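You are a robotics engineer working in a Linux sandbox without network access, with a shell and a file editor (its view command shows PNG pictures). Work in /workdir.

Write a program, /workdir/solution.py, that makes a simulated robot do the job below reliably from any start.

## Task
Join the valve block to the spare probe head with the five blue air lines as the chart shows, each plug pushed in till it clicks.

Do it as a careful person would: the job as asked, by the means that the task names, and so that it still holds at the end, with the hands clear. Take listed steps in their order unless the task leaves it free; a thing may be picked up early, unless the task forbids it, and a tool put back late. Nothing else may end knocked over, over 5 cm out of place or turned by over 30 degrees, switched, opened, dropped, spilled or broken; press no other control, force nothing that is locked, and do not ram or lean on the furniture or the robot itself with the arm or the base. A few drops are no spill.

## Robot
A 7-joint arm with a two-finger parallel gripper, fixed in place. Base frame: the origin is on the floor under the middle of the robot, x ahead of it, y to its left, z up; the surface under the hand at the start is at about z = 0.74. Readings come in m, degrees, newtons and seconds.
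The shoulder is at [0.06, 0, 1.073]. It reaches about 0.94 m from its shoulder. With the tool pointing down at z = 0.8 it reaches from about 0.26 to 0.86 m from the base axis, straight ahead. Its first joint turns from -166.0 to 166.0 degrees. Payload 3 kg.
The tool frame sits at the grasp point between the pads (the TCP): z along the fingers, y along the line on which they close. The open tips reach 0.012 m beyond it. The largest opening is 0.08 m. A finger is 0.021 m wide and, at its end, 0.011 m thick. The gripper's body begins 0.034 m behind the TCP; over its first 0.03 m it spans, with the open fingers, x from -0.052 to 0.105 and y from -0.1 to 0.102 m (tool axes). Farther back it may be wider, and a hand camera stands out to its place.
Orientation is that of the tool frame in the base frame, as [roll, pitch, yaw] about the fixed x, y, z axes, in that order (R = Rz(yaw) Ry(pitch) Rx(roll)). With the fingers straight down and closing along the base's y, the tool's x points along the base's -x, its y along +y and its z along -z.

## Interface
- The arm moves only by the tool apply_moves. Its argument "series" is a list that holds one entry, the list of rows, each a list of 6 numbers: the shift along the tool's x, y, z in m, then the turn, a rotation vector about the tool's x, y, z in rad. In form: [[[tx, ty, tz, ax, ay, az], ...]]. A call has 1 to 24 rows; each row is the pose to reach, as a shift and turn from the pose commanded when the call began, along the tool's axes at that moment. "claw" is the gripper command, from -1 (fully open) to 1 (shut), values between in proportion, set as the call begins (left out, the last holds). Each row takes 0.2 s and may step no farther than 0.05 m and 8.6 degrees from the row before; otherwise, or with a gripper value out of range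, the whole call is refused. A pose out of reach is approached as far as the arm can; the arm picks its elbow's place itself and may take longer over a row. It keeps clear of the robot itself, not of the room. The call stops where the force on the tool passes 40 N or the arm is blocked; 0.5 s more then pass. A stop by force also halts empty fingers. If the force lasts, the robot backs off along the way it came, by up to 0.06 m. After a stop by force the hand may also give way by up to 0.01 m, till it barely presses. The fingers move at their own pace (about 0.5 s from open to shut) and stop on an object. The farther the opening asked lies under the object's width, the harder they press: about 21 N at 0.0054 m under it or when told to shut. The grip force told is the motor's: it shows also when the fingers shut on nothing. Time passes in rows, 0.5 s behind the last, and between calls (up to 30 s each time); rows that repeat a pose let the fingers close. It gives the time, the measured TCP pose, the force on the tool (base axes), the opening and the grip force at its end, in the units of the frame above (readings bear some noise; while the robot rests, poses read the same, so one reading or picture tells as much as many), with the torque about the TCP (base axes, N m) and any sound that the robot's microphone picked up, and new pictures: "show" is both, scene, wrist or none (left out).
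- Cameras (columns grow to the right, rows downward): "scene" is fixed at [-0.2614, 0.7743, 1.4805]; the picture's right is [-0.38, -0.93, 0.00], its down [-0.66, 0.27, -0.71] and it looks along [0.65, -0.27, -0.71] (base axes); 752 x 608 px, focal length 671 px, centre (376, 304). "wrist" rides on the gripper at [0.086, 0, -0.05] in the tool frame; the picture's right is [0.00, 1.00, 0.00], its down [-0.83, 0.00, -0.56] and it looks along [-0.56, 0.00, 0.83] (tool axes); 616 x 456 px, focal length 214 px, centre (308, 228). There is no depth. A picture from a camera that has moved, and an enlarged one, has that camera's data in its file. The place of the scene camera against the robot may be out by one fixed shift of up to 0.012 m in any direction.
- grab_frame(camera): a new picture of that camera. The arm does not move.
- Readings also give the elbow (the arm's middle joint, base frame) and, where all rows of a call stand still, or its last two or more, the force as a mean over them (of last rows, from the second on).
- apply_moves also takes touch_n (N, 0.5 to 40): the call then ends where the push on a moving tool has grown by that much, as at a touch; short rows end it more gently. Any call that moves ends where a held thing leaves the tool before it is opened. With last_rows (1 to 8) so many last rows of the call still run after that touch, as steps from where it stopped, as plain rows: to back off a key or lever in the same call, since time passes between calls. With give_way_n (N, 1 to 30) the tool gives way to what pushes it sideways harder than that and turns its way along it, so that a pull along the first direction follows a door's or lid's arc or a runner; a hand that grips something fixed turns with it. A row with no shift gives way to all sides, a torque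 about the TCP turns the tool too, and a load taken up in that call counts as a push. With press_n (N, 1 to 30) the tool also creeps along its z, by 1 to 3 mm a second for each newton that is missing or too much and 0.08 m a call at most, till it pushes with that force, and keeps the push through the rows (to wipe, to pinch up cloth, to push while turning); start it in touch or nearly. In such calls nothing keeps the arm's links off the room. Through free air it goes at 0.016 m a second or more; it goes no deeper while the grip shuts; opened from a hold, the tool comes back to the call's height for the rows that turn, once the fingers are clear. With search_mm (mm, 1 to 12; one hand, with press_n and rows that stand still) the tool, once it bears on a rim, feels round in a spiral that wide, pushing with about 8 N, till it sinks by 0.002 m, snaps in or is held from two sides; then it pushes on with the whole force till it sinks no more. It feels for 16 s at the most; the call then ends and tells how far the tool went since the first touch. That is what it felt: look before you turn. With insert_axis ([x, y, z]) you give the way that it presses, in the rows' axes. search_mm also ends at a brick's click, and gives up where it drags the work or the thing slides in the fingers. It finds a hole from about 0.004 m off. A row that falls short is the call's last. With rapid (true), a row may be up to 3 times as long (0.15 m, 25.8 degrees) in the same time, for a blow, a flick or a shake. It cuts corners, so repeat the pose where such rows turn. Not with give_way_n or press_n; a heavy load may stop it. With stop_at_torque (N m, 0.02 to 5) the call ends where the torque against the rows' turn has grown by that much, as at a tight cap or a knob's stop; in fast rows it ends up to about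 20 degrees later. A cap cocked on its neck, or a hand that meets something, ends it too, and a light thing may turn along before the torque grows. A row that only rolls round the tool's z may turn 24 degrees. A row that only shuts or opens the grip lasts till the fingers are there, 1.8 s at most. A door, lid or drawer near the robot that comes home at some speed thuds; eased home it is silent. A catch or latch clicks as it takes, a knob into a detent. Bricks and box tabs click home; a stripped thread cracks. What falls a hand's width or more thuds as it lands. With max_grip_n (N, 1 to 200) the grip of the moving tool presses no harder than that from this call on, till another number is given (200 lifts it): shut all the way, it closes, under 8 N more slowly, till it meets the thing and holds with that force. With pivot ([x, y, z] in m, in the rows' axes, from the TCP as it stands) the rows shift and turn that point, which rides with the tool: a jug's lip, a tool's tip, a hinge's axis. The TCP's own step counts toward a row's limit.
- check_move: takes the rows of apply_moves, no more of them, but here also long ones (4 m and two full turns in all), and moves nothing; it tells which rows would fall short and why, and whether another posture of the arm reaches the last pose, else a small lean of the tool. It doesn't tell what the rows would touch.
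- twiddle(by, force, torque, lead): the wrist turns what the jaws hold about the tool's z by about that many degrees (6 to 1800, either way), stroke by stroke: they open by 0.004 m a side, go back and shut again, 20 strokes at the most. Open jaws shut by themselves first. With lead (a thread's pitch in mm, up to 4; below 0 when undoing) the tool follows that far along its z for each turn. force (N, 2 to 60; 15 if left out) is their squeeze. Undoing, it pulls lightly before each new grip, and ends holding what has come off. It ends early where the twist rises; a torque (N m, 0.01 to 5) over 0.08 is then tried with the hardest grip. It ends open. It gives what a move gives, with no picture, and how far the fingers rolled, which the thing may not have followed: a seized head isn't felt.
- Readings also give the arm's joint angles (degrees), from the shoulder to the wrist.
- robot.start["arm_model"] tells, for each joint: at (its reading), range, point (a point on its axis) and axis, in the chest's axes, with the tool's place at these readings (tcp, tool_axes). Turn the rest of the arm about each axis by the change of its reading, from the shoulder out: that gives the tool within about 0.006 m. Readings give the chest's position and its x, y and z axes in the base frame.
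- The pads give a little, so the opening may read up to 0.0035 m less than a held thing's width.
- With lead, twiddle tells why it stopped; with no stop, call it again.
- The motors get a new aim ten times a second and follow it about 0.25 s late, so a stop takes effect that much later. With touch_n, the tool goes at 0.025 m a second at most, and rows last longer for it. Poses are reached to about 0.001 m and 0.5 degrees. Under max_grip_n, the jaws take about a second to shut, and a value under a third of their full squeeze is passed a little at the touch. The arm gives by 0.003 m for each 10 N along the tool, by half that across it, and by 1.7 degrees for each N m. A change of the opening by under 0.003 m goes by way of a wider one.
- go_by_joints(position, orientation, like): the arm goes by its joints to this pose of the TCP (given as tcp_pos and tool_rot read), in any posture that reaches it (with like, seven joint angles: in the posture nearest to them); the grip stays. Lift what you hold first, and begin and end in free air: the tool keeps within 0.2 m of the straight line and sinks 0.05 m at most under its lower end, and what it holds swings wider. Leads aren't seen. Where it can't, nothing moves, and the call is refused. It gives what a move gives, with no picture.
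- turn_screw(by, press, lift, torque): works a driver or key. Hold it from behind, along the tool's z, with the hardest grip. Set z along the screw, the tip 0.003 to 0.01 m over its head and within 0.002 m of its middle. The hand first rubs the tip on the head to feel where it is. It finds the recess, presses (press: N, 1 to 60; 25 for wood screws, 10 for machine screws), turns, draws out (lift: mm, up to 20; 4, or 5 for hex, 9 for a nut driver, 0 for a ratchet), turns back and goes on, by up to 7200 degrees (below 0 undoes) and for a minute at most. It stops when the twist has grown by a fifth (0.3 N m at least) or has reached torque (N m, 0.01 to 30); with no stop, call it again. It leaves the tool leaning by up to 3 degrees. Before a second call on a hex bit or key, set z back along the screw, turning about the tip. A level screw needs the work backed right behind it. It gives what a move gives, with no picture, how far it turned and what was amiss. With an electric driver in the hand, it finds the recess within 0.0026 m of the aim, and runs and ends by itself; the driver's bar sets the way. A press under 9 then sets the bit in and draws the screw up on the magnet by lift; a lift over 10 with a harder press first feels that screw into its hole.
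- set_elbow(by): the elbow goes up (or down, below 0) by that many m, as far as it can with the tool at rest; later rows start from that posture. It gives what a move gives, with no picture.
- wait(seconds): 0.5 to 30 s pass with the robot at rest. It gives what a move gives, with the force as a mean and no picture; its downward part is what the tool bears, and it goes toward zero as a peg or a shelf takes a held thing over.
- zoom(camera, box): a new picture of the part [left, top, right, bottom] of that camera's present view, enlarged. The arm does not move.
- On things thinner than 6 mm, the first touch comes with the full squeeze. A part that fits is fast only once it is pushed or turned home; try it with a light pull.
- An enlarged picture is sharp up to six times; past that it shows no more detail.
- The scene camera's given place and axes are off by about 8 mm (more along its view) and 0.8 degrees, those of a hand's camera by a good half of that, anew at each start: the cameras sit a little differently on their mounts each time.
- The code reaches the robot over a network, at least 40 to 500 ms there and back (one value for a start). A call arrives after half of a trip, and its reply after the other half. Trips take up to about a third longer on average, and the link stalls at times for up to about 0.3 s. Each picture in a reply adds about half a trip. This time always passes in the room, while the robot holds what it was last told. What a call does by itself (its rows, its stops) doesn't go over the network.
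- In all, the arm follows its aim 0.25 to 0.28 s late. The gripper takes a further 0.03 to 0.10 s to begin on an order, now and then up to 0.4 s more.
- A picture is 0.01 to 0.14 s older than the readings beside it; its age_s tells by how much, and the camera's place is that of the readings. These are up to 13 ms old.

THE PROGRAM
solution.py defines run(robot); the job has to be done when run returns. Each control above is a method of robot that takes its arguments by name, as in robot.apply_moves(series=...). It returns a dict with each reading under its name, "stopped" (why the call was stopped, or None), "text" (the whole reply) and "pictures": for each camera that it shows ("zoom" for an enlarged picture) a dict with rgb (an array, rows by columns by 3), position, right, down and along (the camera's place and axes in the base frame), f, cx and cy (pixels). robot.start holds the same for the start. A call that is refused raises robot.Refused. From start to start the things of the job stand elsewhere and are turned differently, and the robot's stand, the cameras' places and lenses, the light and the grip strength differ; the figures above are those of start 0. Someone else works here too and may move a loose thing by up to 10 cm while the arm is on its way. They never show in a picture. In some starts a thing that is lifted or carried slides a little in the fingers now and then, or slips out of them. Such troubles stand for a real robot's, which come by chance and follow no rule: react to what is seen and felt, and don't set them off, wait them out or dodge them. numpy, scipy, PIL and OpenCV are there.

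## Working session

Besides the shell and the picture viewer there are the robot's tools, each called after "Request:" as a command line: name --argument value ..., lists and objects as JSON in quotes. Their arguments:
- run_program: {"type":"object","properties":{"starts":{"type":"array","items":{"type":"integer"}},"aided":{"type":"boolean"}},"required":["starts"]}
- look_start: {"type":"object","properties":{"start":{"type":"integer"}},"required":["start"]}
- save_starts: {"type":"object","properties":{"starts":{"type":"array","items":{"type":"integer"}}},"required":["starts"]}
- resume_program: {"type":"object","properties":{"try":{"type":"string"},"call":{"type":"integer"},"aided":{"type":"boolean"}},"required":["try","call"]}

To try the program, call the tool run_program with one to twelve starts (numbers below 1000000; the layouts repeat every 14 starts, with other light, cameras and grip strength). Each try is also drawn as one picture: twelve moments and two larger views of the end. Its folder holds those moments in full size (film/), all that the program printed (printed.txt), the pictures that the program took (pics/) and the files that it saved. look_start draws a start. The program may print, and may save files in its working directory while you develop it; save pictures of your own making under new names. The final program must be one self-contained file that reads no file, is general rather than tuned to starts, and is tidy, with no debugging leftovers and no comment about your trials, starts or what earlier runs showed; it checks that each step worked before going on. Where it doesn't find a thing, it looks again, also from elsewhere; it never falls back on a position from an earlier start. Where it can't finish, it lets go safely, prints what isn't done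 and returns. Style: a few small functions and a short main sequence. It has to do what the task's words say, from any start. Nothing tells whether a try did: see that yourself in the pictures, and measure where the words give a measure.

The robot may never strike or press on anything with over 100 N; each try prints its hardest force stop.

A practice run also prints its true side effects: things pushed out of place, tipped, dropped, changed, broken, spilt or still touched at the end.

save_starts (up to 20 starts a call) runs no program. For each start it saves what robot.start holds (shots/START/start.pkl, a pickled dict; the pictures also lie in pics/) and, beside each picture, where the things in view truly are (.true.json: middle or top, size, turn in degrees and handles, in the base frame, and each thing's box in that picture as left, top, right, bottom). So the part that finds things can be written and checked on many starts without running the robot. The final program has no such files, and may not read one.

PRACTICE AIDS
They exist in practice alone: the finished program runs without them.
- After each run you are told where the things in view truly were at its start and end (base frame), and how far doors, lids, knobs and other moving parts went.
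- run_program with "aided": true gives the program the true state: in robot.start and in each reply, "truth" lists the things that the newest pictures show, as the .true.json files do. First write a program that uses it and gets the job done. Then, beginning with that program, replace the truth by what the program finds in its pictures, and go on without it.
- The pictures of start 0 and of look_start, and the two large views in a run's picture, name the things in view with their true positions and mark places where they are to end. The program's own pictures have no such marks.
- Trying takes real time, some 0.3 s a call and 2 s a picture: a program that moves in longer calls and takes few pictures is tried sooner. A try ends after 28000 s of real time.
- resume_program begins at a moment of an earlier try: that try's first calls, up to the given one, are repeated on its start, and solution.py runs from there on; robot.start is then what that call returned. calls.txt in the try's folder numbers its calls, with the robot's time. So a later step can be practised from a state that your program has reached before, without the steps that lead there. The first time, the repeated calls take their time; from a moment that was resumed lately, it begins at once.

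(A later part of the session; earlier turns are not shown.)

```bash
cd /workdir && ls -la . src dev && cat src/a_head.py && cat src/b_view.py
```

```text
.:
total 44
drwxr-xr-x  9 agent agent 4096 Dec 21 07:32 .
drwxr-xr-x 22 root  root  4096 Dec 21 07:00 ..
drwxr-xr-x  2 agent agent 4096 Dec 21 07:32 dev
drwxr-xr-x  2 agent agent 4096 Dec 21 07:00 pics
drwxr-xr-x  8 agent agent 4096 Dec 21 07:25 runs
drwxr-xr-x 22 agent agent 4096 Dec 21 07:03 shots
-rw-r--r--  1 agent agent 4111 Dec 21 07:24 solution.py
drwxr-xr-x  2 agent agent 4096 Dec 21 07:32 src
drwxr-xr-x  3 agent agent 4096 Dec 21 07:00 start0
drwxr-xr-x  2 agent agent 4096 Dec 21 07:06 v

dev:
total 52
drwxr-xr-x 2 agent agent 4096 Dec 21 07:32 .
drwxr-xr-x 9 agent agent 4096 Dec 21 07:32 ..
-rw-r--r-- 1 agent agent 3372 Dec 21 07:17 base.py
-rw-r--r-- 1 agent agent 2042 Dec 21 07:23 benches.pkl
-rw-r--r-- 1 agent agent  478 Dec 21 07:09 cal0.pkl
-rw-r--r-- 1 agent agent 2448 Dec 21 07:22 fix.py
-rw-r--r-- 1 agent agent 2453 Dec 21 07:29 kin.py
-rw-r--r-- 1 agent agent  696 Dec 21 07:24 lay.py
-rw-r--r-- 1 agent agent 2608 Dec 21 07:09 meas.py
-rw-r--r-- 1 agent agent 1743 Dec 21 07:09 meas2.py
-rw-r--r-- 1 agent agent 1125 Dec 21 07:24 meas3.py
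-rw-r--r-- 1 agent agent  599 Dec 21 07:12 mont.py
-rw-r--r-- 1 agent agent 1521 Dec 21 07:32 t1.py

src:
total 28
drwxr-xr-x 2 agent agent 4096 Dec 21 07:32 .
drwxr-xr-x 9 agent agent 4096 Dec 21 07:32 ..
-rw-r--r-- 1 agent agent 1987 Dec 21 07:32 a_head.py
-rw-r--r-- 1 agent agent 6063 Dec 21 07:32 b_view.py
-rw-r--r-- 1 agent agent 5660 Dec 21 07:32 d_plugs.py
"""Joins the valve block to the probe head with the five air lines, as the chart shows.

Work is done in the bench frame: its origin lies on the bench under the middle valve,
x runs along the valves, y toward the probe head and z up. Lengths are in metres.
"""
from dataclasses import dataclass

import cv2
import numpy as np
from scipy import ndimage
from scipy.optimize import least_squares, linear_sum_assignment
from scipy.spatial.transform import Rotation

X, Y, Z = np.eye(3)
BENCH_HEIGHT = 0.74
PORTS = np.array([[0.048 * k, 0.0, 0.036] for k in range(-2, 3)]
                 + [[0.064 * k, 0.095, 0.112] for k in range(-2, 3)])
RING_RADIUS = 0.008

# A plug is placed by its grip point, on its axis in the black sleeve.
# Its parts: from, to (toward the tip), radius, how blue, how dark.
PLUG_PARTS = [(0.019, 0.029, 0.0025, 0, 0), (0.007, 0.019, 0.007, 0, 0), (-0.005, 0.007, 0.006, 0, 1),
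              (-0.009, -0.005, 0.0055, 1, 0), (-0.015, -0.009, 0.002, 1, 0)]
TIP, NIPPLE, LYING_HEIGHT, HOSE = 0.029, 0.010, 0.0065, 0.31

CAMERA_PLACE = np.array([0.086, 0.0, -0.05])
CAMERA_AXES = np.array([[0.0, 1.0, 0.0], [-0.827, 0.0, -0.562], [-0.562, 0.0, 0.827]])


class Setback(Exception):
    """A step did not work out."""


@dataclass
class Plug:
    point: np.ndarray
    axis: np.ndarray
    score: float = 1.0


def unit(v):
    return np.asarray(v, float) / np.linalg.norm(v, axis=-1, keepdims=True)


def level(azimuth):
    """The level direction at this many degrees from x."""
    a = np.radians(azimuth)
    return np.stack([np.cos(a), np.sin(a), np.zeros_like(a)], -1)


def azimuth_of(v):
    return np.degrees(np.arctan2(v[1], v[0]))


def turn(axis, degrees):
    return Rotation.from_rotvec(np.radians(degrees) * np.asarray(axis, float)).as_matrix()


def tool_axes(azimuth, lean):
    """Tool axes with the camera toward azimuth and the fingers leaning that way from straight down."""
    return turn(Z, azimuth) @ np.diag([1.0, -1.0, -1.0]) @ turn(Y, lean)


# ---------------------------------------------------------------- pictures

class View:
    """A picture and its camera; axes holds the rows right, down and along."""

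    def __init__(self, rgb, place, axes, focal, centre):
        self.rgb, self.place, self.axes, self.focal, self.centre = rgb, place, axes, focal, centre
        colour = rgb.astype(np.float32)
        tint = (colour[..., 2] - colour[..., 0]) / (colour[..., 2] + colour[..., 0] + 20)
        self.tint = tint - np.median(np.append(tint[np.abs(tint) < 0.22], 0))
        self.blue = np.clip((self.tint - 0.12) / 0.24, 0, 1).astype(np.float32)
        self.value = colour.max(2)

    def project(self, points):
        local = (points - self.place) @ self.axes.T
        return self.centre + self.focal * local[..., :2] / np.maximum(local[..., 2:], 1e-3)

    def on_level(self, pixels, height):
        rays = (pixels - self.centre) / self.focal @ self.axes[:2] + self.axes[2]
        return self.place + rays * (height - self.place[2]) / np.minimum(rays[..., 2:], -1e-3)

    def sample(self, image, points):
        """The image's values at a two-dimensional array of points; 0 outside the picture."""
        pixels = (self.project(points) - 0.5).astype(np.float32)
        return cv2.remap(image, pixels[..., 0], pixels[..., 1], cv2.INTER_LINEAR)

    def darkness(self, light):
        return (np.clip((0.62 - self.value / light) / 0.2, 0, 1) * (1 - self.blue)).astype(np.float32)


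def patch(centre, across, up, half_width, half_height, step):
    """A grid of points in a plane, as rows from the top."""
    a = np.arange(-round(half_width / step), round(half_width / step) + 1) * step
    b = np.arange(round(half_height / step), -round(half_height / step) - 1, -1) * step
    return centre + a[None, :, None] * across + b[:, None, None] * up


def remounted(place, axes, mount):
    """A camera's place and axes after a shift and turn along its own axes."""
    return place + mount[:3] @ axes, Rotation.from_rotvec(mount[3:]).as_matrix() @ axes


# ---------------------------------------------------------------- the fixture

def ring_response(tint, step):
    """High where a level picture shows a blue ring with no blue in or around it."""
    def around(radius):
        shifts = level(np.arange(0.0, 360, 30))[:, :2] * radius / step
        return np.stack([cv2.warpAffine(tint, np.c_[np.eye(2), s], tint.shape[::-1]) for s in shifts])
    on = around(RING_RADIUS)
    return np.minimum(np.sort(on - around(0.013), 0)[2:8].mean(0), np.sort(on, 0)[3] - cv2.blur(tint, (3, 3)))


def port_row_guesses(peaks, ports):
    """Origins and x axes under which two of the peaks are ports of this row."""
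    pitch = ports[1, 0] - ports[0, 0]
    for a in peaks:
        for b in peaks:
            n = round(np.linalg.norm(b - a) / pitch)
            if 2 <= n <= 4 and abs(np.linalg.norm(b - a) - n * pitch) < 0.006:
                axes = turn(Z, azimuth_of(b - a))
                for first in range(5 - n):
                    yield ((a + b) / 2 - axes @ (ports[first] + ports[first + n]) / 2), axes


def find_fixture(view, height, step=0.0015, reach=0.6):
    """Origin and axes of the bench frame in the view's frame, or None."""
    middle = view.on_level(view.centre, height)
    responses, guesses = [], []
    for ports in (PORTS[:5], PORTS[5:]):
        grid = patch(middle + ports[0, 2] * Z, X, Y, reach, reach, step)
        response = ring_response(view.sample(view.tint.astype(np.float32), grid), step)
        responses.append(ndimage.maximum_filter(response, 7))
        tops = (response == responses[-1]) & (response > 0.02)
        guesses += port_row_guesses(grid[tops][np.argsort(-response[tops])[:12]], ports)

    def support(guess):
        cells = ((guess[0] + PORTS @ guess[1].T - middle)[:, :2] * [1, -1] + reach) / step
        cells = np.clip(np.round(cells).astype(int), 0, len(responses[0]) - 1)
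        found = np.array([responses[k // 5][row, col] for k, (col, row) in enumerate(cells)])
        return np.clip(found / 0.06, 0, 1).sum() + 0.1 * found.sum()

    best = max(guesses, key=support, default=None)
    return best if best is not None and support(best) > 5.5 else None


def ring_pixel(view, port, step=0.00025):
    """Where the picture shows the middle of the ring expected near port, or None."""
    grid = patch(port, X, Y, 0.023, 0.023, step)
    radius = np.linalg.norm(patch(np.zeros(3), X, Y, 0.012, 0.012, step), axis=2)
    model = np.exp(-((radius - RING_RADIUS) / 0.0012) ** 2).astype(np.float32)
    match = cv2.matchTemplate(view.sample(view.tint.astype(np.float32), grid), model, cv2.TM_CCOEFF_NORMED)
    if match.max() < 0.72:
        return None
    row, col = ndimage.center_of_mass(np.maximum(match - 0.85 * match.max(), 0))
    return view.project(port + step * ((col - len(match) // 2) * X - (row - len(match) // 2) * Y))


def calibrate(views):
    """The hand camera's mount error and the true ports, from rings seen in several poses."""
    seen = [(view, k, ring_pixel(view, port)) for view in views for k, port in enumerate(PORTS)]
    seen = [s for s in seen if s[2] is not None]
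    if len(seen) < 5 * len(views):
        raise Setback("too few ports are in view")

    def ports_of(q):
        return np.vstack([PORTS[:5] @ turn(Z, q[9]).T + q[6:9], PORTS[5:] @ turn(Z, q[13]).T + q[10:13]])

    def misfit(q):
        ports, errors = ports_of(q), []
        for view, k, pixel in seen:
            place, axes = remounted(view.place, view.axes, q[:6])
            local = axes @ (ports[k] - place)
            errors += list((view.centre + view.focal * local[:2] / local[2] - pixel) / 0.3)
        return np.r_[errors, q[:3] / 0.004, q[3:6] / 0.008, (q[8] - q[12]) / 0.001]

    fit = least_squares(misfit, np.zeros(14), loss="soft_l1", x_scale=[1e-3] * 9 + [0.1] + [1e-3] * 3 + [0.1])
    log("calibrate", len(seen), np.round(np.std(fit.fun), 2), np.round(fit.x * 1000, 1))
    if np.median(np.abs(fit.fun)) > 2:
        raise Setback("the views of the ports disagree")
    return fit.x[:6], ports_of(fit.x)
```

```bash
cd /workdir && cat src/d_plugs.py && cat dev/base.py && cat dev/t1.py && cat dev/kin.py
```

```text
# ---------------------------------------------------------------- plugs

def plug_likeness(view, blue, dark, points, axes):
    """For each of the points and each of the axes, how well a plug there explains the picture."""
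    points, axes = points[:, None], axes[None]
    side = unit(np.cross(axes, view.place - points))
    top = np.cross(side, axes)

    def mean(image, along, radius, *angles):
        spots = [points + s * axes + radius * (np.cos(a) * top + np.sin(a) * side)
                 for s in along for a in np.radians(angles)]
        return np.mean([view.sample(image, spot) for spot in spots], 0)

    collet = np.minimum(mean(blue, [-0.007], 0.0055, -45, -25), mean(blue, [-0.007], 0.0055, 25, 45))
    sleeve = mean(dark, [-0.003, 0.0, 0.003], 0.006, -45, -20, 20, 45)
    nut = 1 - mean(np.maximum(blue, dark), [0.011, 0.015], 0.007, -25, 0, 25)
    hose = mean(blue, [-0.016, -0.020], 0.001, -90, 90)
    beside = 1 - mean(dark, [-0.007, 0.001], 0.0105, -90, 90)
    return collet * sleeve * (0.3 + 0.7 * nut) * (0.5 + 0.5 * hose) * (0.5 + 0.5 * beside)


def spot_plugs(view, height=LYING_HEIGHT):
    """The plugs that lie about level at this height, likeliest first."""
    blue = cv2.GaussianBlur(view.blue, (0, 0), 0.6)
    dark = cv2.GaussianBlur(view.darkness(np.percentile(view.value, 60)), (0, 0), 0.6)
    grid = patch(np.array([0.0, -0.09, height]), X, Y, 0.33, 0.22, 0.001)
    near = ndimage.maximum_filter(cv2.blur(view.sample(blue, grid), (3, 3)), 21) > 0.5
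    points = grid[near & (cv2.blur(view.sample(dark, grid), (5, 5)) > 0.5)][:30000]
    if len(points) == 0:
        return []
    axes = level(np.arange(0.0, 360, 10))
    likeness = np.vstack([plug_likeness(view, blue, dark, part, axes)
                          for part in np.array_split(points, 1 + len(points) // 3000)])
    plugs = []
    for k in np.argsort(-likeness.max(1)):
        if likeness[k].max() < 0.25:
            break
        if all(np.linalg.norm(points[k] - plug.point) > 0.010 for plug in plugs):
            plugs.append(Plug(points[k], axes[likeness[k].argmax()], likeness[k].max()))
    return plugs


class Closeup:
    """The part of a view around a plug, at a fixed scale, to be compared with the plug's model."""
    SIZE, PER_METRE = 200, 4000

    def __init__(self, view, point):
        self.view = view
        self.zoom = self.PER_METRE * ((point - view.place) @ view.axes[2]) / view.focal
        self.middle = view.project(point)
        shift = self.SIZE / 2 - 0.5 - self.zoom * (self.middle - 0.5)
        warp = np.c_[self.zoom * np.eye(2), shift]
        blue, value = (cv2.warpAffine(image, warp, (self.SIZE,) * 2) for image in (view.blue, view.value))
        light = 0.7 * np.median(value[blue > 0.8]) if (blue > 0.8).sum() > 50 else np.percentile(value, 60)
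        dark = cv2.warpAffine(view.darkness(light), warp, (self.SIZE,) * 2)
        self.seen = cv2.GaussianBlur(np.dstack([blue, dark]), (0, 0), 1.5)[::2, ::2]

    def drawn(self, plug):
        """The plug's blue, dark and whole outline as the camera would show them."""
        side = unit(np.cross(plug.axis, self.view.place - plug.point))
        circle = level(np.arange(0.0, 360, 15))[:, :2] @ np.array([side, np.cross(side, plug.axis)])
        eye = (self.view.place - plug.point) @ plug.axis
        image = np.zeros((self.SIZE, self.SIZE, 3), np.uint8)
        for start, end, radius, blue, dark in sorted(PLUG_PARTS, key=lambda p: -max(p[0] - eye, eye - p[1])):
            rim = plug.point + np.vstack([s * plug.axis + (radius - 0.0001) * circle for s in (start, end)])
            pixels = (self.view.project(rim) - self.middle) * self.zoom + self.SIZE / 2 - 0.5
            hull = cv2.convexHull(np.round(np.clip(pixels, -1e4, 1e4) * 16).astype(np.int32))
            cv2.fillConvexPoly(image, hull, (255 * blue, 255 * dark, 255), cv2.LINE_AA, 4)
        return cv2.GaussianBlur(image.astype(np.float32) / 255, (0, 0), 2.0)[::2, ::2]

    def agreement(self, plug):
        """The share of the plug's blue or of its dark, whichever is less, that the picture shows."""
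        drawn = self.drawn(plug)[..., :2]
        return (np.minimum(drawn, self.seen).sum((0, 1)) / (drawn.sum((0, 1)) + 1e-6)).min()


def descend(errors, steps, rounds=12):
    """Damped Gauss-Newton from zero, with differences taken over the given steps."""
    q = np.zeros(len(steps))
    now, damping = errors(q), 0.01
    for _ in range(rounds):
        slopes = np.array([(errors(q + s) - errors(q - s)) / 2 for s in np.diag(steps)])
        normal = slopes @ slopes.T
        for _ in range(5):
            move = -np.linalg.solve(normal + damping * np.diag(np.diag(normal) + 1e-6), slopes @ now)
            then = errors(q + move * steps)
            if then @ then < now @ now:
                break
            damping *= 5
        else:
            break
        q, now, damping = q + move * steps, then, damping / 5
        if np.abs(move).max() < 0.05:
            break
    return q


def fit_plug(views, plug):
    """The plug's pose refined in one or more views, and how well they agree with it."""
    closeups = [Closeup(view, plug.point) for view in views]
    side = unit(np.cross(Z, plug.axis))

    def posed(q):
        return Plug(plug.point + q[:3], unit(plug.axis + q[3] * side + q[4] * Z))

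    def errors(q):
        trial = posed(q)
        parts = [(c.drawn(trial)[..., :2] - c.seen).ravel() for c in closeups]
        return np.concatenate(parts + [[q[2] / 0.002, q[4] / 0.05]])

    best = posed(descend(errors, np.array([0.0003, 0.0003, 0.0003, 0.03, 0.03])))
    best.score = min(c.agreement(best) for c in closeups)
    return best


import numpy as np, cv2, pickle, time
from scipy.spatial.transform import Rotation as Rot
Z=np.array([0,0,1.])
def pose_of(r):
    return np.array(r['tcp_pos'],float), Rot.from_euler('xyz', r['tool_rot'], degrees=True).as_matrix()

def unit(v):
    v=np.asarray(v,float); return v/np.linalg.norm(v)

def project(c,P):
    d=np.asarray(P,float)-c['position']
    z=d@c['along']
    return np.stack([c['cx']+c['f']*(d@c['right'])/z, c['cy']+c['f']*(d@c['down'])/z],-1)

def ray(c,uv):
    uv=np.asarray(uv,float)
    return ((uv[...,0:1]-c['cx'])/c['f'])*c['right']+((uv[...,1:2]-c['cy'])/c['f'])*c['down']+c['along']

def onplane(c,uv,z):
    d=ray(c,uv); return c['position']+d*((z-c['position'][2])/d[...,2:3])

def brief(r):
    return ' | '.join(l for l in r['text'].split('\n') if not l.startswith(('chest','elbow','joints allow')))

class Arm:
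    def __init__(s,robot):
        s.robot=robot; s.r=robot.start; s.p,s.R=pose_of(s.r); s.pics=[]
        s.sc=robot.start['pictures'].get('scene') if 'pictures' in robot.start else None
    def move(s,p,R=None,step=0.04,ang=8.0,hold=0,say='',**kw):
        R=s.R if R is None else R
        p=np.asarray(p,float)
        for _ in range(5):
            dp=s.R.T@(p-s.p); rv=Rot.from_matrix(s.R.T@R).as_rotvec()
            n=max(1,int(np.ceil(max(np.linalg.norm(dp)/step,np.degrees(np.linalg.norm(rv))/ang))))
            m=min(n,24-hold)
            rows=[list(np.r_[dp,rv]*(i+1)/n) for i in range(m)]
            if m==n: rows+=[rows[-1]]*hold
            s.r=s.robot.apply_moves(series=[rows],**kw)
            s.p,s.R=pose_of(s.r)
            if s.r['stopped'] or m==n: break
        print(say,'err',((s.p-p)*1000).round(1),np.degrees(Rot.from_matrix(s.R.T@R).magnitude()).round(1),brief(s.r))
        return s.r
    def fine(s,p,R=None,**kw):
        R=s.R if R is None else R
        s.move(p,R,**kw); return s.move(p,R,say='fine')
    def z(s,cam,box):
        r=s.robot.zoom(camera=cam,box=[int(b) for b in box]); p=r['pictures']['zoom']; s.pics.append((cam,p,s.r['tcp_pos'],s.r['tool_rot'])); return p
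    def grab(s,cam):
        p=s.robot.grab_frame(camera=cam)['pictures'][cam]; s.pics.append((cam,p,s.r['tcp_pos'],s.r['tool_rot'])); return p
    def zat(s,cam,P,k):
        if cam=='scene':
            if s.sc is None: s.sc=s.grab('scene')
            full=s.sc; h,w=608,752
        else:
            h,w=456,616; R=s.R
            full=dict(position=s.p+R@[0.0865,0,-0.05],right=R[:,1],down=R@[-0.827,0,-0.5626],along=R@[-0.5626,0,0.827],f=213.9,cx=308,cy=228)
        uv=project(full,P)
        x=np.clip(uv[0]-w/k/2,0,w-w/k); y=np.clip(uv[1]-h/k/2,0,h-h/k)
        return s.z(cam,[x,y,x+w/k,y+h/k])
    def save(s): pickle.dump(s.pics,open('ex1.pkl','wb'))
def toolR(z,x):
    z=unit(z); x=unit(np.asarray(x,float)-z*(z@np.asarray(x,float))); return np.stack([x,np.cross(z,x),z],1)
def gripR(d,up,al):
    al=np.radians(al); return toolR(-up*np.cos(al)+d*np.sin(al),d*np.cos(al)+up*np.sin(al))
def resume(robot):
    r=robot.wait(seconds=0.5)
    class S: pass
    s=S(); s.start=r
    a=Arm(s); a.robot=robot; a.sc=None
    def rel(dw,n=1,hold=0,**kw):
        d=a.R.T@np.asarray(dw,float); rows=[list(d*(i+1)/n)+[0,0,0] for i in range(n)]
        r=robot.apply_moves(series=[rows+[rows[-1]]*hold],**kw); a.r=r; a.p,_=pose_of(r); print('rel',np.round(dw,4),brief(r)); return r
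    a.rel=rel
    return a
import pickle,time,sys
exec(''.join(open(f'src/{n}.py').read() for n in ('a_head','b_view','d_plugs')))
def log(*a): print(*a)
def mk(p,origin,axes,mount=np.zeros(6)):
    pl,ax=remounted(np.array(p['position']),np.array([p['right'],p['down'],p['along']]),mount)
    return View(p['rgb'],(pl-origin)@axes,ax@axes,p['f'],np.array([p['cx'],p['cy']]))
P=pickle.load(open('runs/003_start0/ex1.pkl','rb')); P2=pickle.load(open('runs/002_start0/ex1.pkl','rb'))
t=time.time(); o,A=find_fixture(mk(P[6][1],np.zeros(3),np.eye(3)),0.74); print(o,azimuth_of(A[:,0]),time.time()-t)
m,ports=calibrate([mk(P[i][1],o,A) for i in (1,3,5,7)]); print(o+ports@A.T)
m,ports=calibrate([mk(P[i][1],o,A) for i in (1,3,5,7,9,11)]); print(o+ports@A.T)
ims=[];V={}
for k,e in enumerate([P[6],P2[2],P2[4],P2[5],P2[7],P2[10]]):
    v=mk(e[1],o,A,m); V[k]=v; t=time.time(); pl=spot_plugs(v); t1=time.time()-t
    im=v.rgb[...,::-1].copy(); print(k,round(t1,2))
    for p in pl:
        t=time.time(); q=fit_plug([v],p)
        print('   ',p.point.round(3),round(azimuth_of(p.axis)),round(p.score,2),'->',(q.point*1000).round(1),round(azimuth_of(q.axis),1),q.axis[2].round(2),round(q.score,2),(o+A@(q.point+0.01*q.axis)).round(4),round(time.time()-t,2))
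        a,b=v.project(np.array([q.point,q.point+TIP*q.axis])).astype(int); cv2.line(im,tuple(a),tuple(b),(0,0,255),1)
    ims.append(im)
q=fit_plug([V[2],V[4]],Plug(np.array([-0.092,-0.168,0.0065]),level(175.))); print(q)
cv2.imwrite('v/a.png',np.vstack([np.hstack(ims[k:k+2]) for k in (0,2,4)]))
import sys; sys.path.insert(0,'dev')
from base import *
from scipy.optimize import least_squares
d=pickle.load(open('shots/0/start.pkl','rb')); M=d['arm_model']; CH=np.array([0,0,1.0733])
at=np.radians(M['at']); rng=np.radians(M['range']); PT=np.array(M['point'])+CH; AX=np.array([unit(a) for a in M['axis']]); T0=np.array(M['tcp'])+CH
R0=Rot.from_matrix(np.array(M['tool_axes']).T).as_matrix()
def fk(q,full=False):
    R=np.eye(3); t=np.zeros(3); pts=[];axs=[]
    for k in range(7):
        pts.append(R@PT[k]+t); axs.append(R@AX[k])
        Q=cv2.Rodrigues(AX[k]*(q[k]-at[k]))[0]
        t=t+R@(PT[k]-Q@PT[k]); R=R@Q
    if full: return R@T0+t,R@R0,np.array(pts),np.array(axs)
    return R@T0+t,R@R0
def ik(p,R,q0,it=60):
    q=q0.copy()
    for _ in range(it):
        t,Rt,pts,axs=fk(q,True)
        e=np.r_[p-t,0.3*Rot.from_matrix(R@Rt.T).as_rotvec()]
        if np.linalg.norm(e)<2e-4: return q
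        J=np.vstack([np.cross(axs,t-pts).T,0.3*axs.T])
        dq=J.T@np.linalg.solve(J@J.T+1e-4*np.eye(6),e); dq*=min(1,0.4/np.abs(dq).max())
        q=np.clip(q+dq,rng[:,0],rng[:,1])
    return None
def best(p,R,n=25):
    g=np.random.default_rng(0); out=[]
    for _ in range(n):
        q0=np.r_[np.arctan2(p[1],p[0]-0.06),0.4,0,2,0,0.8,0]+g.normal(size=7)*[0.6,0.3,0.8,0.3,1.2,0.5,1.0]
        q=ik(p,R,np.clip(q0,rng[:,0],rng[:,1]))
        if q is not None: out.append((np.degrees(np.minimum(q-rng[:,0],rng[:,1]-q).min()),np.degrees(q).round(),fk(q,True)[2][3][2].round(2)))
    return max(out,key=lambda o:o[0]) if out else None
if __name__=='__main__':
    Bn=pickle.load(open('dev/benches.pkl','rb'))
    for i in (0,3,5,13):
        o,u=Bn[i]; u=np.r_[u,0]; v=np.cross(Z,u); O=np.r_[o,0.74]; W=lambda a,b,c:O+a*u+b*v+c*Z
        print('layout',i)
        for name,p,R in [('valveA',W(-0.096,-0.009,0.055),gripR(-Z,-v,45)),('valveE',W(0.096,-0.009,0.055),gripR(-Z,-v,45)),('valveE hi',W(0.096,-0.009,0.15),gripR(-Z,-v,45)),
            ('probe1',W(-0.128,0.086,0.13),gripR(-Z,-v,45)),('probe5',W(0.128,0.086,0.13),gripR(-Z,-v,45)),
            ('tail',W(0.1,-0.22,0.016),gripR(-v,Z,45)),('tailA',W(-0.15,-0.15,0.016),gripR(-v,Z,45)),('+u',W(0.2,-0.24,0.016),gripR(u,Z,45)),('-u',W(-0.2,-0.05,0.016),gripR(-u,Z,45)),
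            ('hang',W(0.1,-0.22,0.38),gripR(-v,Z,0)),('hang45',W(0.1,-0.22,0.38),gripR(-v,Z,45)),('hang45A',W(-0.15,-0.1,0.38),gripR(-v,Z,45)),('over',W(0,-0.08,0.22),gripR(-v,Z,20))]:
            print('  ',name,best(p,R))
```

View /workdir/start0/pics/000_scene.png

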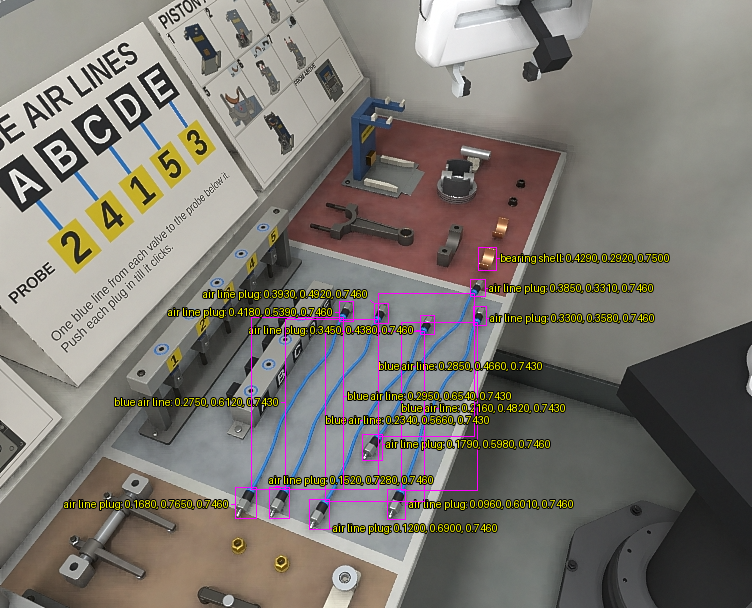

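```bash
cd /workdir && cat dev/lay.py dev/mont.py dev/fix.py; ls v; cat solution.py | tail -30; ls runs/*; cat shots/0/pics/*.true.json | head -60; ls shots/0 shots/0/pics
```

```text
import sys; sys.path.insert(0,'dev')
from base import *
import json
Bn=pickle.load(open('dev/benches.pkl','rb'))
ims=[]
for i in [0,1,2,17,4,5,6,7,8,9,10,11,12,13,16]:
    c=pickle.load(open(f'shots/{i}/start.pkl','rb'))['pictures']['scene']; o,u=Bn[i]; u=np.r_[u,0]; v=np.cross(Z,u); O=np.r_[o,0.74]
    s=0.0013; U,V=np.meshgrid(np.arange(-0.325,0.325,s)[:500],np.arange(0.16,-0.29,-s))
    uv=(project(c,O+U[...,None]*u+V[...,None]*v+0.004*Z)-0.5).astype(np.float32)
    im=cv2.remap(c['rgb'][...,::-1].copy(),uv[...,0],uv[...,1],cv2.INTER_CUBIC); cv2.putText(im,str(i),(5,25),0,0.9,(0,0,255),2); ims.append(im)
cv2.imwrite('v/a.png',np.vstack([np.hstack(ims[k:k+3]) for k in range(0,15,3)]))
import sys,pickle,cv2,numpy as np,glob
run=sorted(glob.glob('runs/*'))[-1] if sys.argv[1]=='last' else sys.argv[1]
P=pickle.load(open(run+'/ex1.pkl','rb'))
idx=[int(a) for a in sys.argv[3].split(',')] if len(sys.argv)>3 else range(len(P))
nc=int(sys.argv[2]); W=1500//nc; H=int(W*0.78)
ims=[]
for i in idx:
    im=cv2.resize(P[i][1]['rgb'][...,::-1],(W,H),interpolation=cv2.INTER_AREA); cv2.putText(im,str(i),(5,20),0,0.7,(0,0,255),2); ims.append(im)
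while len(ims)%nc: ims.append(ims[0]*0)
cv2.imwrite('v/a.png',np.vstack([np.hstack(ims[k:k+nc]) for k in range(0,len(ims),nc)])); print(run,len(P))
import sys; sys.path.insert(0,'dev')
from base import *
from scipy import ndimage as ndi
import json
PORTS=np.array([[0.048*k,0,0.036] for k in range(-2,3)]+[[0.064*k,0.095,0.112] for k in range(-2,3)])
def blueness(rgb):
    f=rgb.astype(np.float32)+10
    f/=np.median(f/f.mean(2,keepdims=True),axis=(0,1))
    return (f[...,2]-f[...,0])/(f[...,2]+f[...,0])
def sample(c,img,W):
    uv=(project(c,W)-0.5).astype(np.float32)
    return cv2.remap(img,uv[...,0],uv[...,1],cv2.INTER_LINEAR)
def find(c):
    b=blueness(c['rgb']); s=0.0015
    m=b>0.45
    ys,xs=np.nonzero(m); P=onplane(c,np.c_[xs,ys]+0.5,0.743)
    mid=onplane(c,np.array([c['cx'],c['cy']]),0.78)
    g=np.arange(-0.6,0.6,s); X,Y=np.meshgrid(mid[0]+g,mid[1]+g)
    maps=[];peaks=[]
    for z in (0.776,0.852):
        im=sample(c,b,np.dstack([X,Y,X*0+z]))
        sh=lambda r,a: ndi.shift(im,(r/s*np.sin(a),r/s*np.cos(a)),order=1)
        A=np.arange(12)*np.pi/6
        ring=np.sort([sh(0.008,a)-sh(0.013,a) for a in A],0)
        sc=np.minimum(ring[2:8].mean(0),np.sort([sh(0.008,a) for a in A],0)[3]-ndi.uniform_filter(im,3))
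        mx=ndi.maximum_filter(sc,7); k=np.argwhere((sc==mx)&(sc>0.02)); k=k[np.argsort(-sc[tuple(k.T)])[:12]]
        maps.append(mx); peaks.append(np.c_[X[tuple(k.T)],Y[tuple(k.T)]])
    best=(0,)
    for row,pk in enumerate(peaks):
        pitch=(0.048,0.064)[row]
        for a in pk:
            for e in pk:
                L=np.linalg.norm(e-a); n=round(L/pitch)
                if not(2<=n<=4 and abs(L-n*pitch)<0.006): continue
                u=(e-a)/L; M=np.array([u,[-u[1],u[0]]])
                for i in range(5-n):
                    o=(a+e)/2-(PORTS[5*row+i,:2]+PORTS[5*row+i+n,:2])/2@M
                    q=np.clip(np.round((o+PORTS[:,:2]@M-mid[:2]+0.6)/s).astype(int),0,len(g)-1)
                    v=np.array([maps[j//5][q[j,1],q[j,0]] for j in range(10)])
                    t=np.clip(v,0,0.06).sum()+0.01*v.sum()
                    if t>best[0]: best=(t,o,u,v)
    return best
if __name__=='__main__':
    out={}
    for i in range(20):
        d=pickle.load(open(f'shots/{i}/start.pkl','rb')); c=d['pictures']['scene']
        t=time.time(); b=find(c); o,u=b[1],b[2]; M=np.array([u,[-u[1],u[0]]])
        print(i,round(b[0],2),o.round(3),np.degrees(np.arctan2(u[1],u[0])).round(1),'shoulder',(M@([0.06,0]-o)).round(3),b[3].round(2),round(time.time()-t,1))
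        out[i]=(o,u)
    pickle.dump(out,open('dev/benches.pkl','wb'))
a.png
b.png
c.png
m0.png
m1.png
m2.png
m3.png
def toolR(z,x):
    z=unit(z); x=unit(np.asarray(x,float)-z*(z@np.asarray(x,float))); return np.stack([x,np.cross(z,x),z],1)
def gripR(d,up,al):
    al=np.radians(al); return toolR(-up*np.cos(al)+d*np.sin(al),d*np.cos(al)+up*np.sin(al))
def resume(robot):
    r=robot.wait(seconds=0.5)
    class S: pass
    s=S(); s.start=r
    a=Arm(s); a.robot=robot; a.sc=None
    def rel(dw,n=1,hold=0,**kw):
        d=a.R.T@np.asarray(dw,float); rows=[list(d*(i+1)/n)+[0,0,0] for i in range(n)]
        r=robot.apply_moves(series=[rows+[rows[-1]]*hold],**kw); a.r=r; a.p,_=pose_of(r); print('rel',np.round(dw,4),brief(r)); return r
    a.rel=rel
    return a

def run(robot):
    a=Arm(robot)
    u=unit([1,-1,0]); v=unit([1,1,0]); O=np.array([0.168,0.616,0.74])
    W=lambda a,b,c:O+a*u+b*v+c*Z
    def view(cp,tp,xdir):
        al=unit(tp-cp); y=unit(np.cross(Z,al)) if xdir is None else unit(np.cross(al,xdir))
        xx=np.cross(y,al); R=np.stack([xx,y,al],1)@Rot.from_rotvec([0,np.radians(34.2),0]).as_matrix()
        a.move(cp-R@[0.0865,0,-0.05],R,claw=-1,hold=2); a.grab('wrist'); a.zat('wrist',tp,2.5)
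    view(W(0,-0.1,0.3),W(0,0.1,0.1),-v)
    view(W(-0.1,-0.05,0.25),W(-0.1,0.04,0.0),-v)
    view(W(0.1,0.0,0.3),W(0.1,0.04,0.0),-v)
    a.move(W(0.25,-0.1,0.25),toolR(-Z,-v+u))
    view(W(0.30,0.02,0.16),W(0.1,0.04,0.01),u)
    view(W(0.30,-0.1,0.25),W(0.1,0.2,0.15),u-v)
    a.save()
runs/002_start0:
calls.txt
ex1.pkl
film
film.png
pics
printed.txt
solution.py

runs/003_start0:
calls.txt
ex1.pkl
film
film.png
pics
printed.txt
solution.py

runs/004_start0:
calls.txt
ex1.pkl
film
film.png
pics
printed.txt
solution.py

runs/005_start0:
calls.txt
ex1.pkl
film
film.png
pics
printed.txt
solution.py

runs/006_start0:
calls.txt
ex1.pkl
film
film.png
pics
printed.txt
solution.py

runs/007_start2:
calls.txt
ex1.pkl
film
film.png
pics
printed.txt
solution.py
{"time_s": 0.0, "things": [{"name": "blue air line", "centre": [0.216, 0.482, 0.743], "corners": [[0.319, 0.371, 0.746], [0.319, 0.371, 0.746], [0.108, 0.589, 0.746], [0.108, 0.589, 0.746]], "top_z": 0.746, "box": [401, 322, 477, 490]}, {"name": "air line plug", "centre": [0.096, 0.601, 0.746], "size": [0.013, 0.015, 0.038], "yaw": 132.0, "tilt": 90, "foot_top_z": [0.74, 0.753], "box": [387, 489, 405, 519]}, {"name": "air line plug", "centre": [0.33, 0.358, 0.746], "size": [0.013, 0.015, 0.038], "yaw": 126.0, "tilt": 90, "foot_top_z": [0.74, 0.753], "box": [473, 306, 486, 325]}, {"name": "blue air line", "centre": [0.285, 0.466, 0.743], "corners": [[0.375, 0.344, 0.746], [0.375, 0.344, 0.746], [0.189, 0.585, 0.746], [0.189, 0.585, 0.746]], "top_z": 0.746, "box": [378, 293, 474, 436]}, {"name": "air line plug", "centre": [0.179, 0.598, 0.746], "size": [0.013, 0.015, 0.038], "yaw": 126.0, "tilt": 90, "foot_top_z": [0.74, 0.753], "box": [362, 434, 382, 460]}, {"name": "air line plug", "centre": [0.385, 0.331, 0.746], "size": [0.013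, 0.015, 0.038], "yaw": 120.0, "tilt": 90, "foot_top_z": [0.74, 0.753], "box": [470, 279, 485, 296]}, {"name": "blue air line", "centre": [0.234, 0.566, 0.743], "corners": [[0.334, 0.451, 0.746], [0.334, 0.451, 0.746], [0.131, 0.677, 0.746], [0.131, 0.677, 0.746]], "top_z": 0.746, "box": [325, 331, 424, 501]}, {"name": "air line plug", "centre": [0.12, 0.69, 0.746], "size": [0.013, 0.015, 0.038], "yaw": 130.0, "tilt": 90, "foot_top_z": [0.74, 0.753], "box": [309, 499, 329, 529]}, {"name": "air line plug", "centre": [0.345, 0.438, 0.746], "size": [0.013, 0.015, 0.038], "yaw": 124.0, "tilt": 90, "foot_top_z": [0.74, 0.753], "box": [420, 315, 434, 334]}, {"name": "blue air line", "centre": [0.275, 0.612, 0.743], "corners": [[0.164, 0.717, 0.746], [0.381, 0.504, 0.746], [0.381, 0.504, 0.746], [0.164, 0.717, 0.746]], "top_z": 0.746, "box": [285, 319, 378, 489]}, {"name": "air line plug", "centre": [0.152, 0.728, 0.746], "size": [0.013, 0.015, 0.038], "yaw": 134.0, "tilt": 90, "foot_top_z": [0.74, 0.753], "box": [269, 487, 289, 518]}, {"name": "air line plug", "centre": [0.393, 0.492, 0.746], "size": [0.013, 0.015, 0.038], "yaw": 128.0, "tilt": 90, "foot_top_z": [0.74, 0.753], "box": [374, 303, 388, 323]}, {"name": "blue air line", "centre": [0.295, 0.654, 0.743], "corners": [[0.18, 0.754, 0.746], [0.406, 0.55, 0.746], [0.406, 0.55, 0.746], [0.18, 0.754, 0.746]], "top_z": 0.746, "box": [251, 317, 343, 489]}, {"name": "air line plug", "centre": [0.168, 0.765, 0.746], "size": [0.013, 0.015, 0.038], "yaw": 136.0, "tilt": 90, "foot_top_z": [0.74, 0.753], "box": [235, 487, 256, 518]}, {"name": "air line plug", "centre": [0.418, 0.539, 0.746], "size": [0.013, 0.015, 0.038], "yaw": 130.0, "tilt": 90, "foot_top_z": [0.74, 0.753], "box": [339, 301, 353, 321]}, {"name": "bearing shell",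 "centre": [0.429, 0.292, 0.75], "size": [0.043, 0.017, 0.021], "yaw": -45.0, "tilt": 0, "foot_top_z": [0.74, 0.761], "box": [478, 247, 496, 270]}]}{"time_s": 0.0, "things": [{"name": "blue air line", "centre": [0.216, 0.482, 0.743], "corners": [[0.319, 0.371, 0.746], [0.319, 0.371, 0.746], [0.108, 0.589, 0.746], [0.108, 0.589, 0.746]], "top_z": 0.746, "box": [311, 0, 421, 107]}, {"name": "air line plug", "centre": [0.096, 0.601, 0.746], "size": [0.013, 0.015, 0.038], "yaw": 132.0, "tilt": 90, "foot_top_z": [0.74, 0.753]}, {"name": "air line plug", "centre": [0.33, 0.358, 0.746], "size": [0.013, 0.015, 0.038], "yaw": 126.0, "tilt": 90, "foot_top_z": [0.74, 0.753], "box": [295, 104, 313, 123]}, {"name": "blue air line", "centre": [0.285, 0.466, 0.743], "corners": [[0.375, 0.344, 0.746], [0.375, 0.344, 0.746], [0.189, 0.585, 0.746], [0.189, 0.585, 0.746]], "top_z": 0.746, "box": [296, 0, 469, 142]}, {"name": "air line plug", "centre": [0.179, 0.598, 0.746], "size": [0.013, 0.015, 0.038], "yaw": 126.0, "tilt": 90, "foot_top_z": [0.74, 0.753]}, {"name": "air line plug", "centre": [0.385, 0.331, 0.746], "size": [0.013, 0.015, 0.038], "yaw": 120.0, "tilt": 90, "foot_top_z": [0.74, 0.753], "box": [281, 139, 298, 155]}, {"name": "blue air line", "centre": [0.234, 0.566, 0.743], "corners": [[0.334, 0.451, 0.746], [0.334, 0.451, 0.746], [0.131, 0.677, 0.746], [0.131, 0.677, 0.746]], "top_z": 0.746, "box": [358, 0, 495, 117]}, {"name": "air line plug", "centre": [0.12, 0.69, 0.746], "size": [0.013, 0.015, 0.038], "yaw": 130.0, "tilt": 90, "foot_top_z": [0.74, 0.753]}, {"name": "air line plug", "centre": [0.345, 0.438, 0.746], "size": [0.013, 0.015, 0.038], "yaw": 124.0, "tilt": 90, "foot_top_z": [0.74, 0.753], "box": [340, 114, 360, 132]}, {"name": "blue air line", "centre": [0.275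, 0.612, 0.743], "corners": [[0.164, 0.717, 0.746], [0.381, 0.504, 0.746], [0.381, 0.504, 0.746], [0.164, 0.717, 0.746]], "top_z": 0.746, "box": [383, 0, 548, 145]}, {"name": "air line plug", "centre": [0.152, 0.728, 0.746], "size": [0.013, 0.015, 0.038], "yaw": 134.0, "tilt": 90, "foot_top_z": [0.74, 0.753]}, {"name": "air line plug", "centre": [0.393, 0.492, 0.746], "size": [0.013, 0.015, 0.038], "yaw": 128.0, "tilt": 90, "foot_top_z": [0.74, 0.753], "box": [366, 143, 385, 160]}, {"name": "blue air line", "centre": [0.295, 0.654, 0.743], "corners": [[0.18, 0.754, 0.746], [0.406, 0.55, 0.746], [0.406, 0.55, 0.746], [0.18, 0.754, 0.746]], "top_z": 0.746, "box": [404, 0, 587, 159]}, {"name": "air line plug", "centre": [0.168, 0.765, 0.746], "size": [0.013, 0.015, 0.038], "yaw": 136.0, "tilt": 90, "foot_top_z": [0.74, 0.753]}, {"name": "air line plug", "centre": [0.418, 0.539, 0.746], "size": [0.013, 0.015, 0.038], "yaw": 130.0, "tilt": 90, "foot_top_z": [0.74, 0.753], "box": [388, 157, 406, 173]}, {"name": "bearing shell", "centre": [0.429, 0.292, 0.75], "size": [0.043, 0.017, 0.021], "yaw": -45.0, "tilt": 0, "foot_top_z": [0.74, 0.761], "box": [259, 162, 280, 184]}]}shots/0:
pics
start.pkl

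shots/0/pics:
000_scene.json
000_scene.png
000_scene.true.json
000_wrist.json
000_wrist.png
000_wrist.true.json
```

```bash
cd /workdir && python dev/lay.py && cp v/a.png v/lay.png && python dev/mont.py runs/007_start2 3
```

```text
runs/007_start2 10
```

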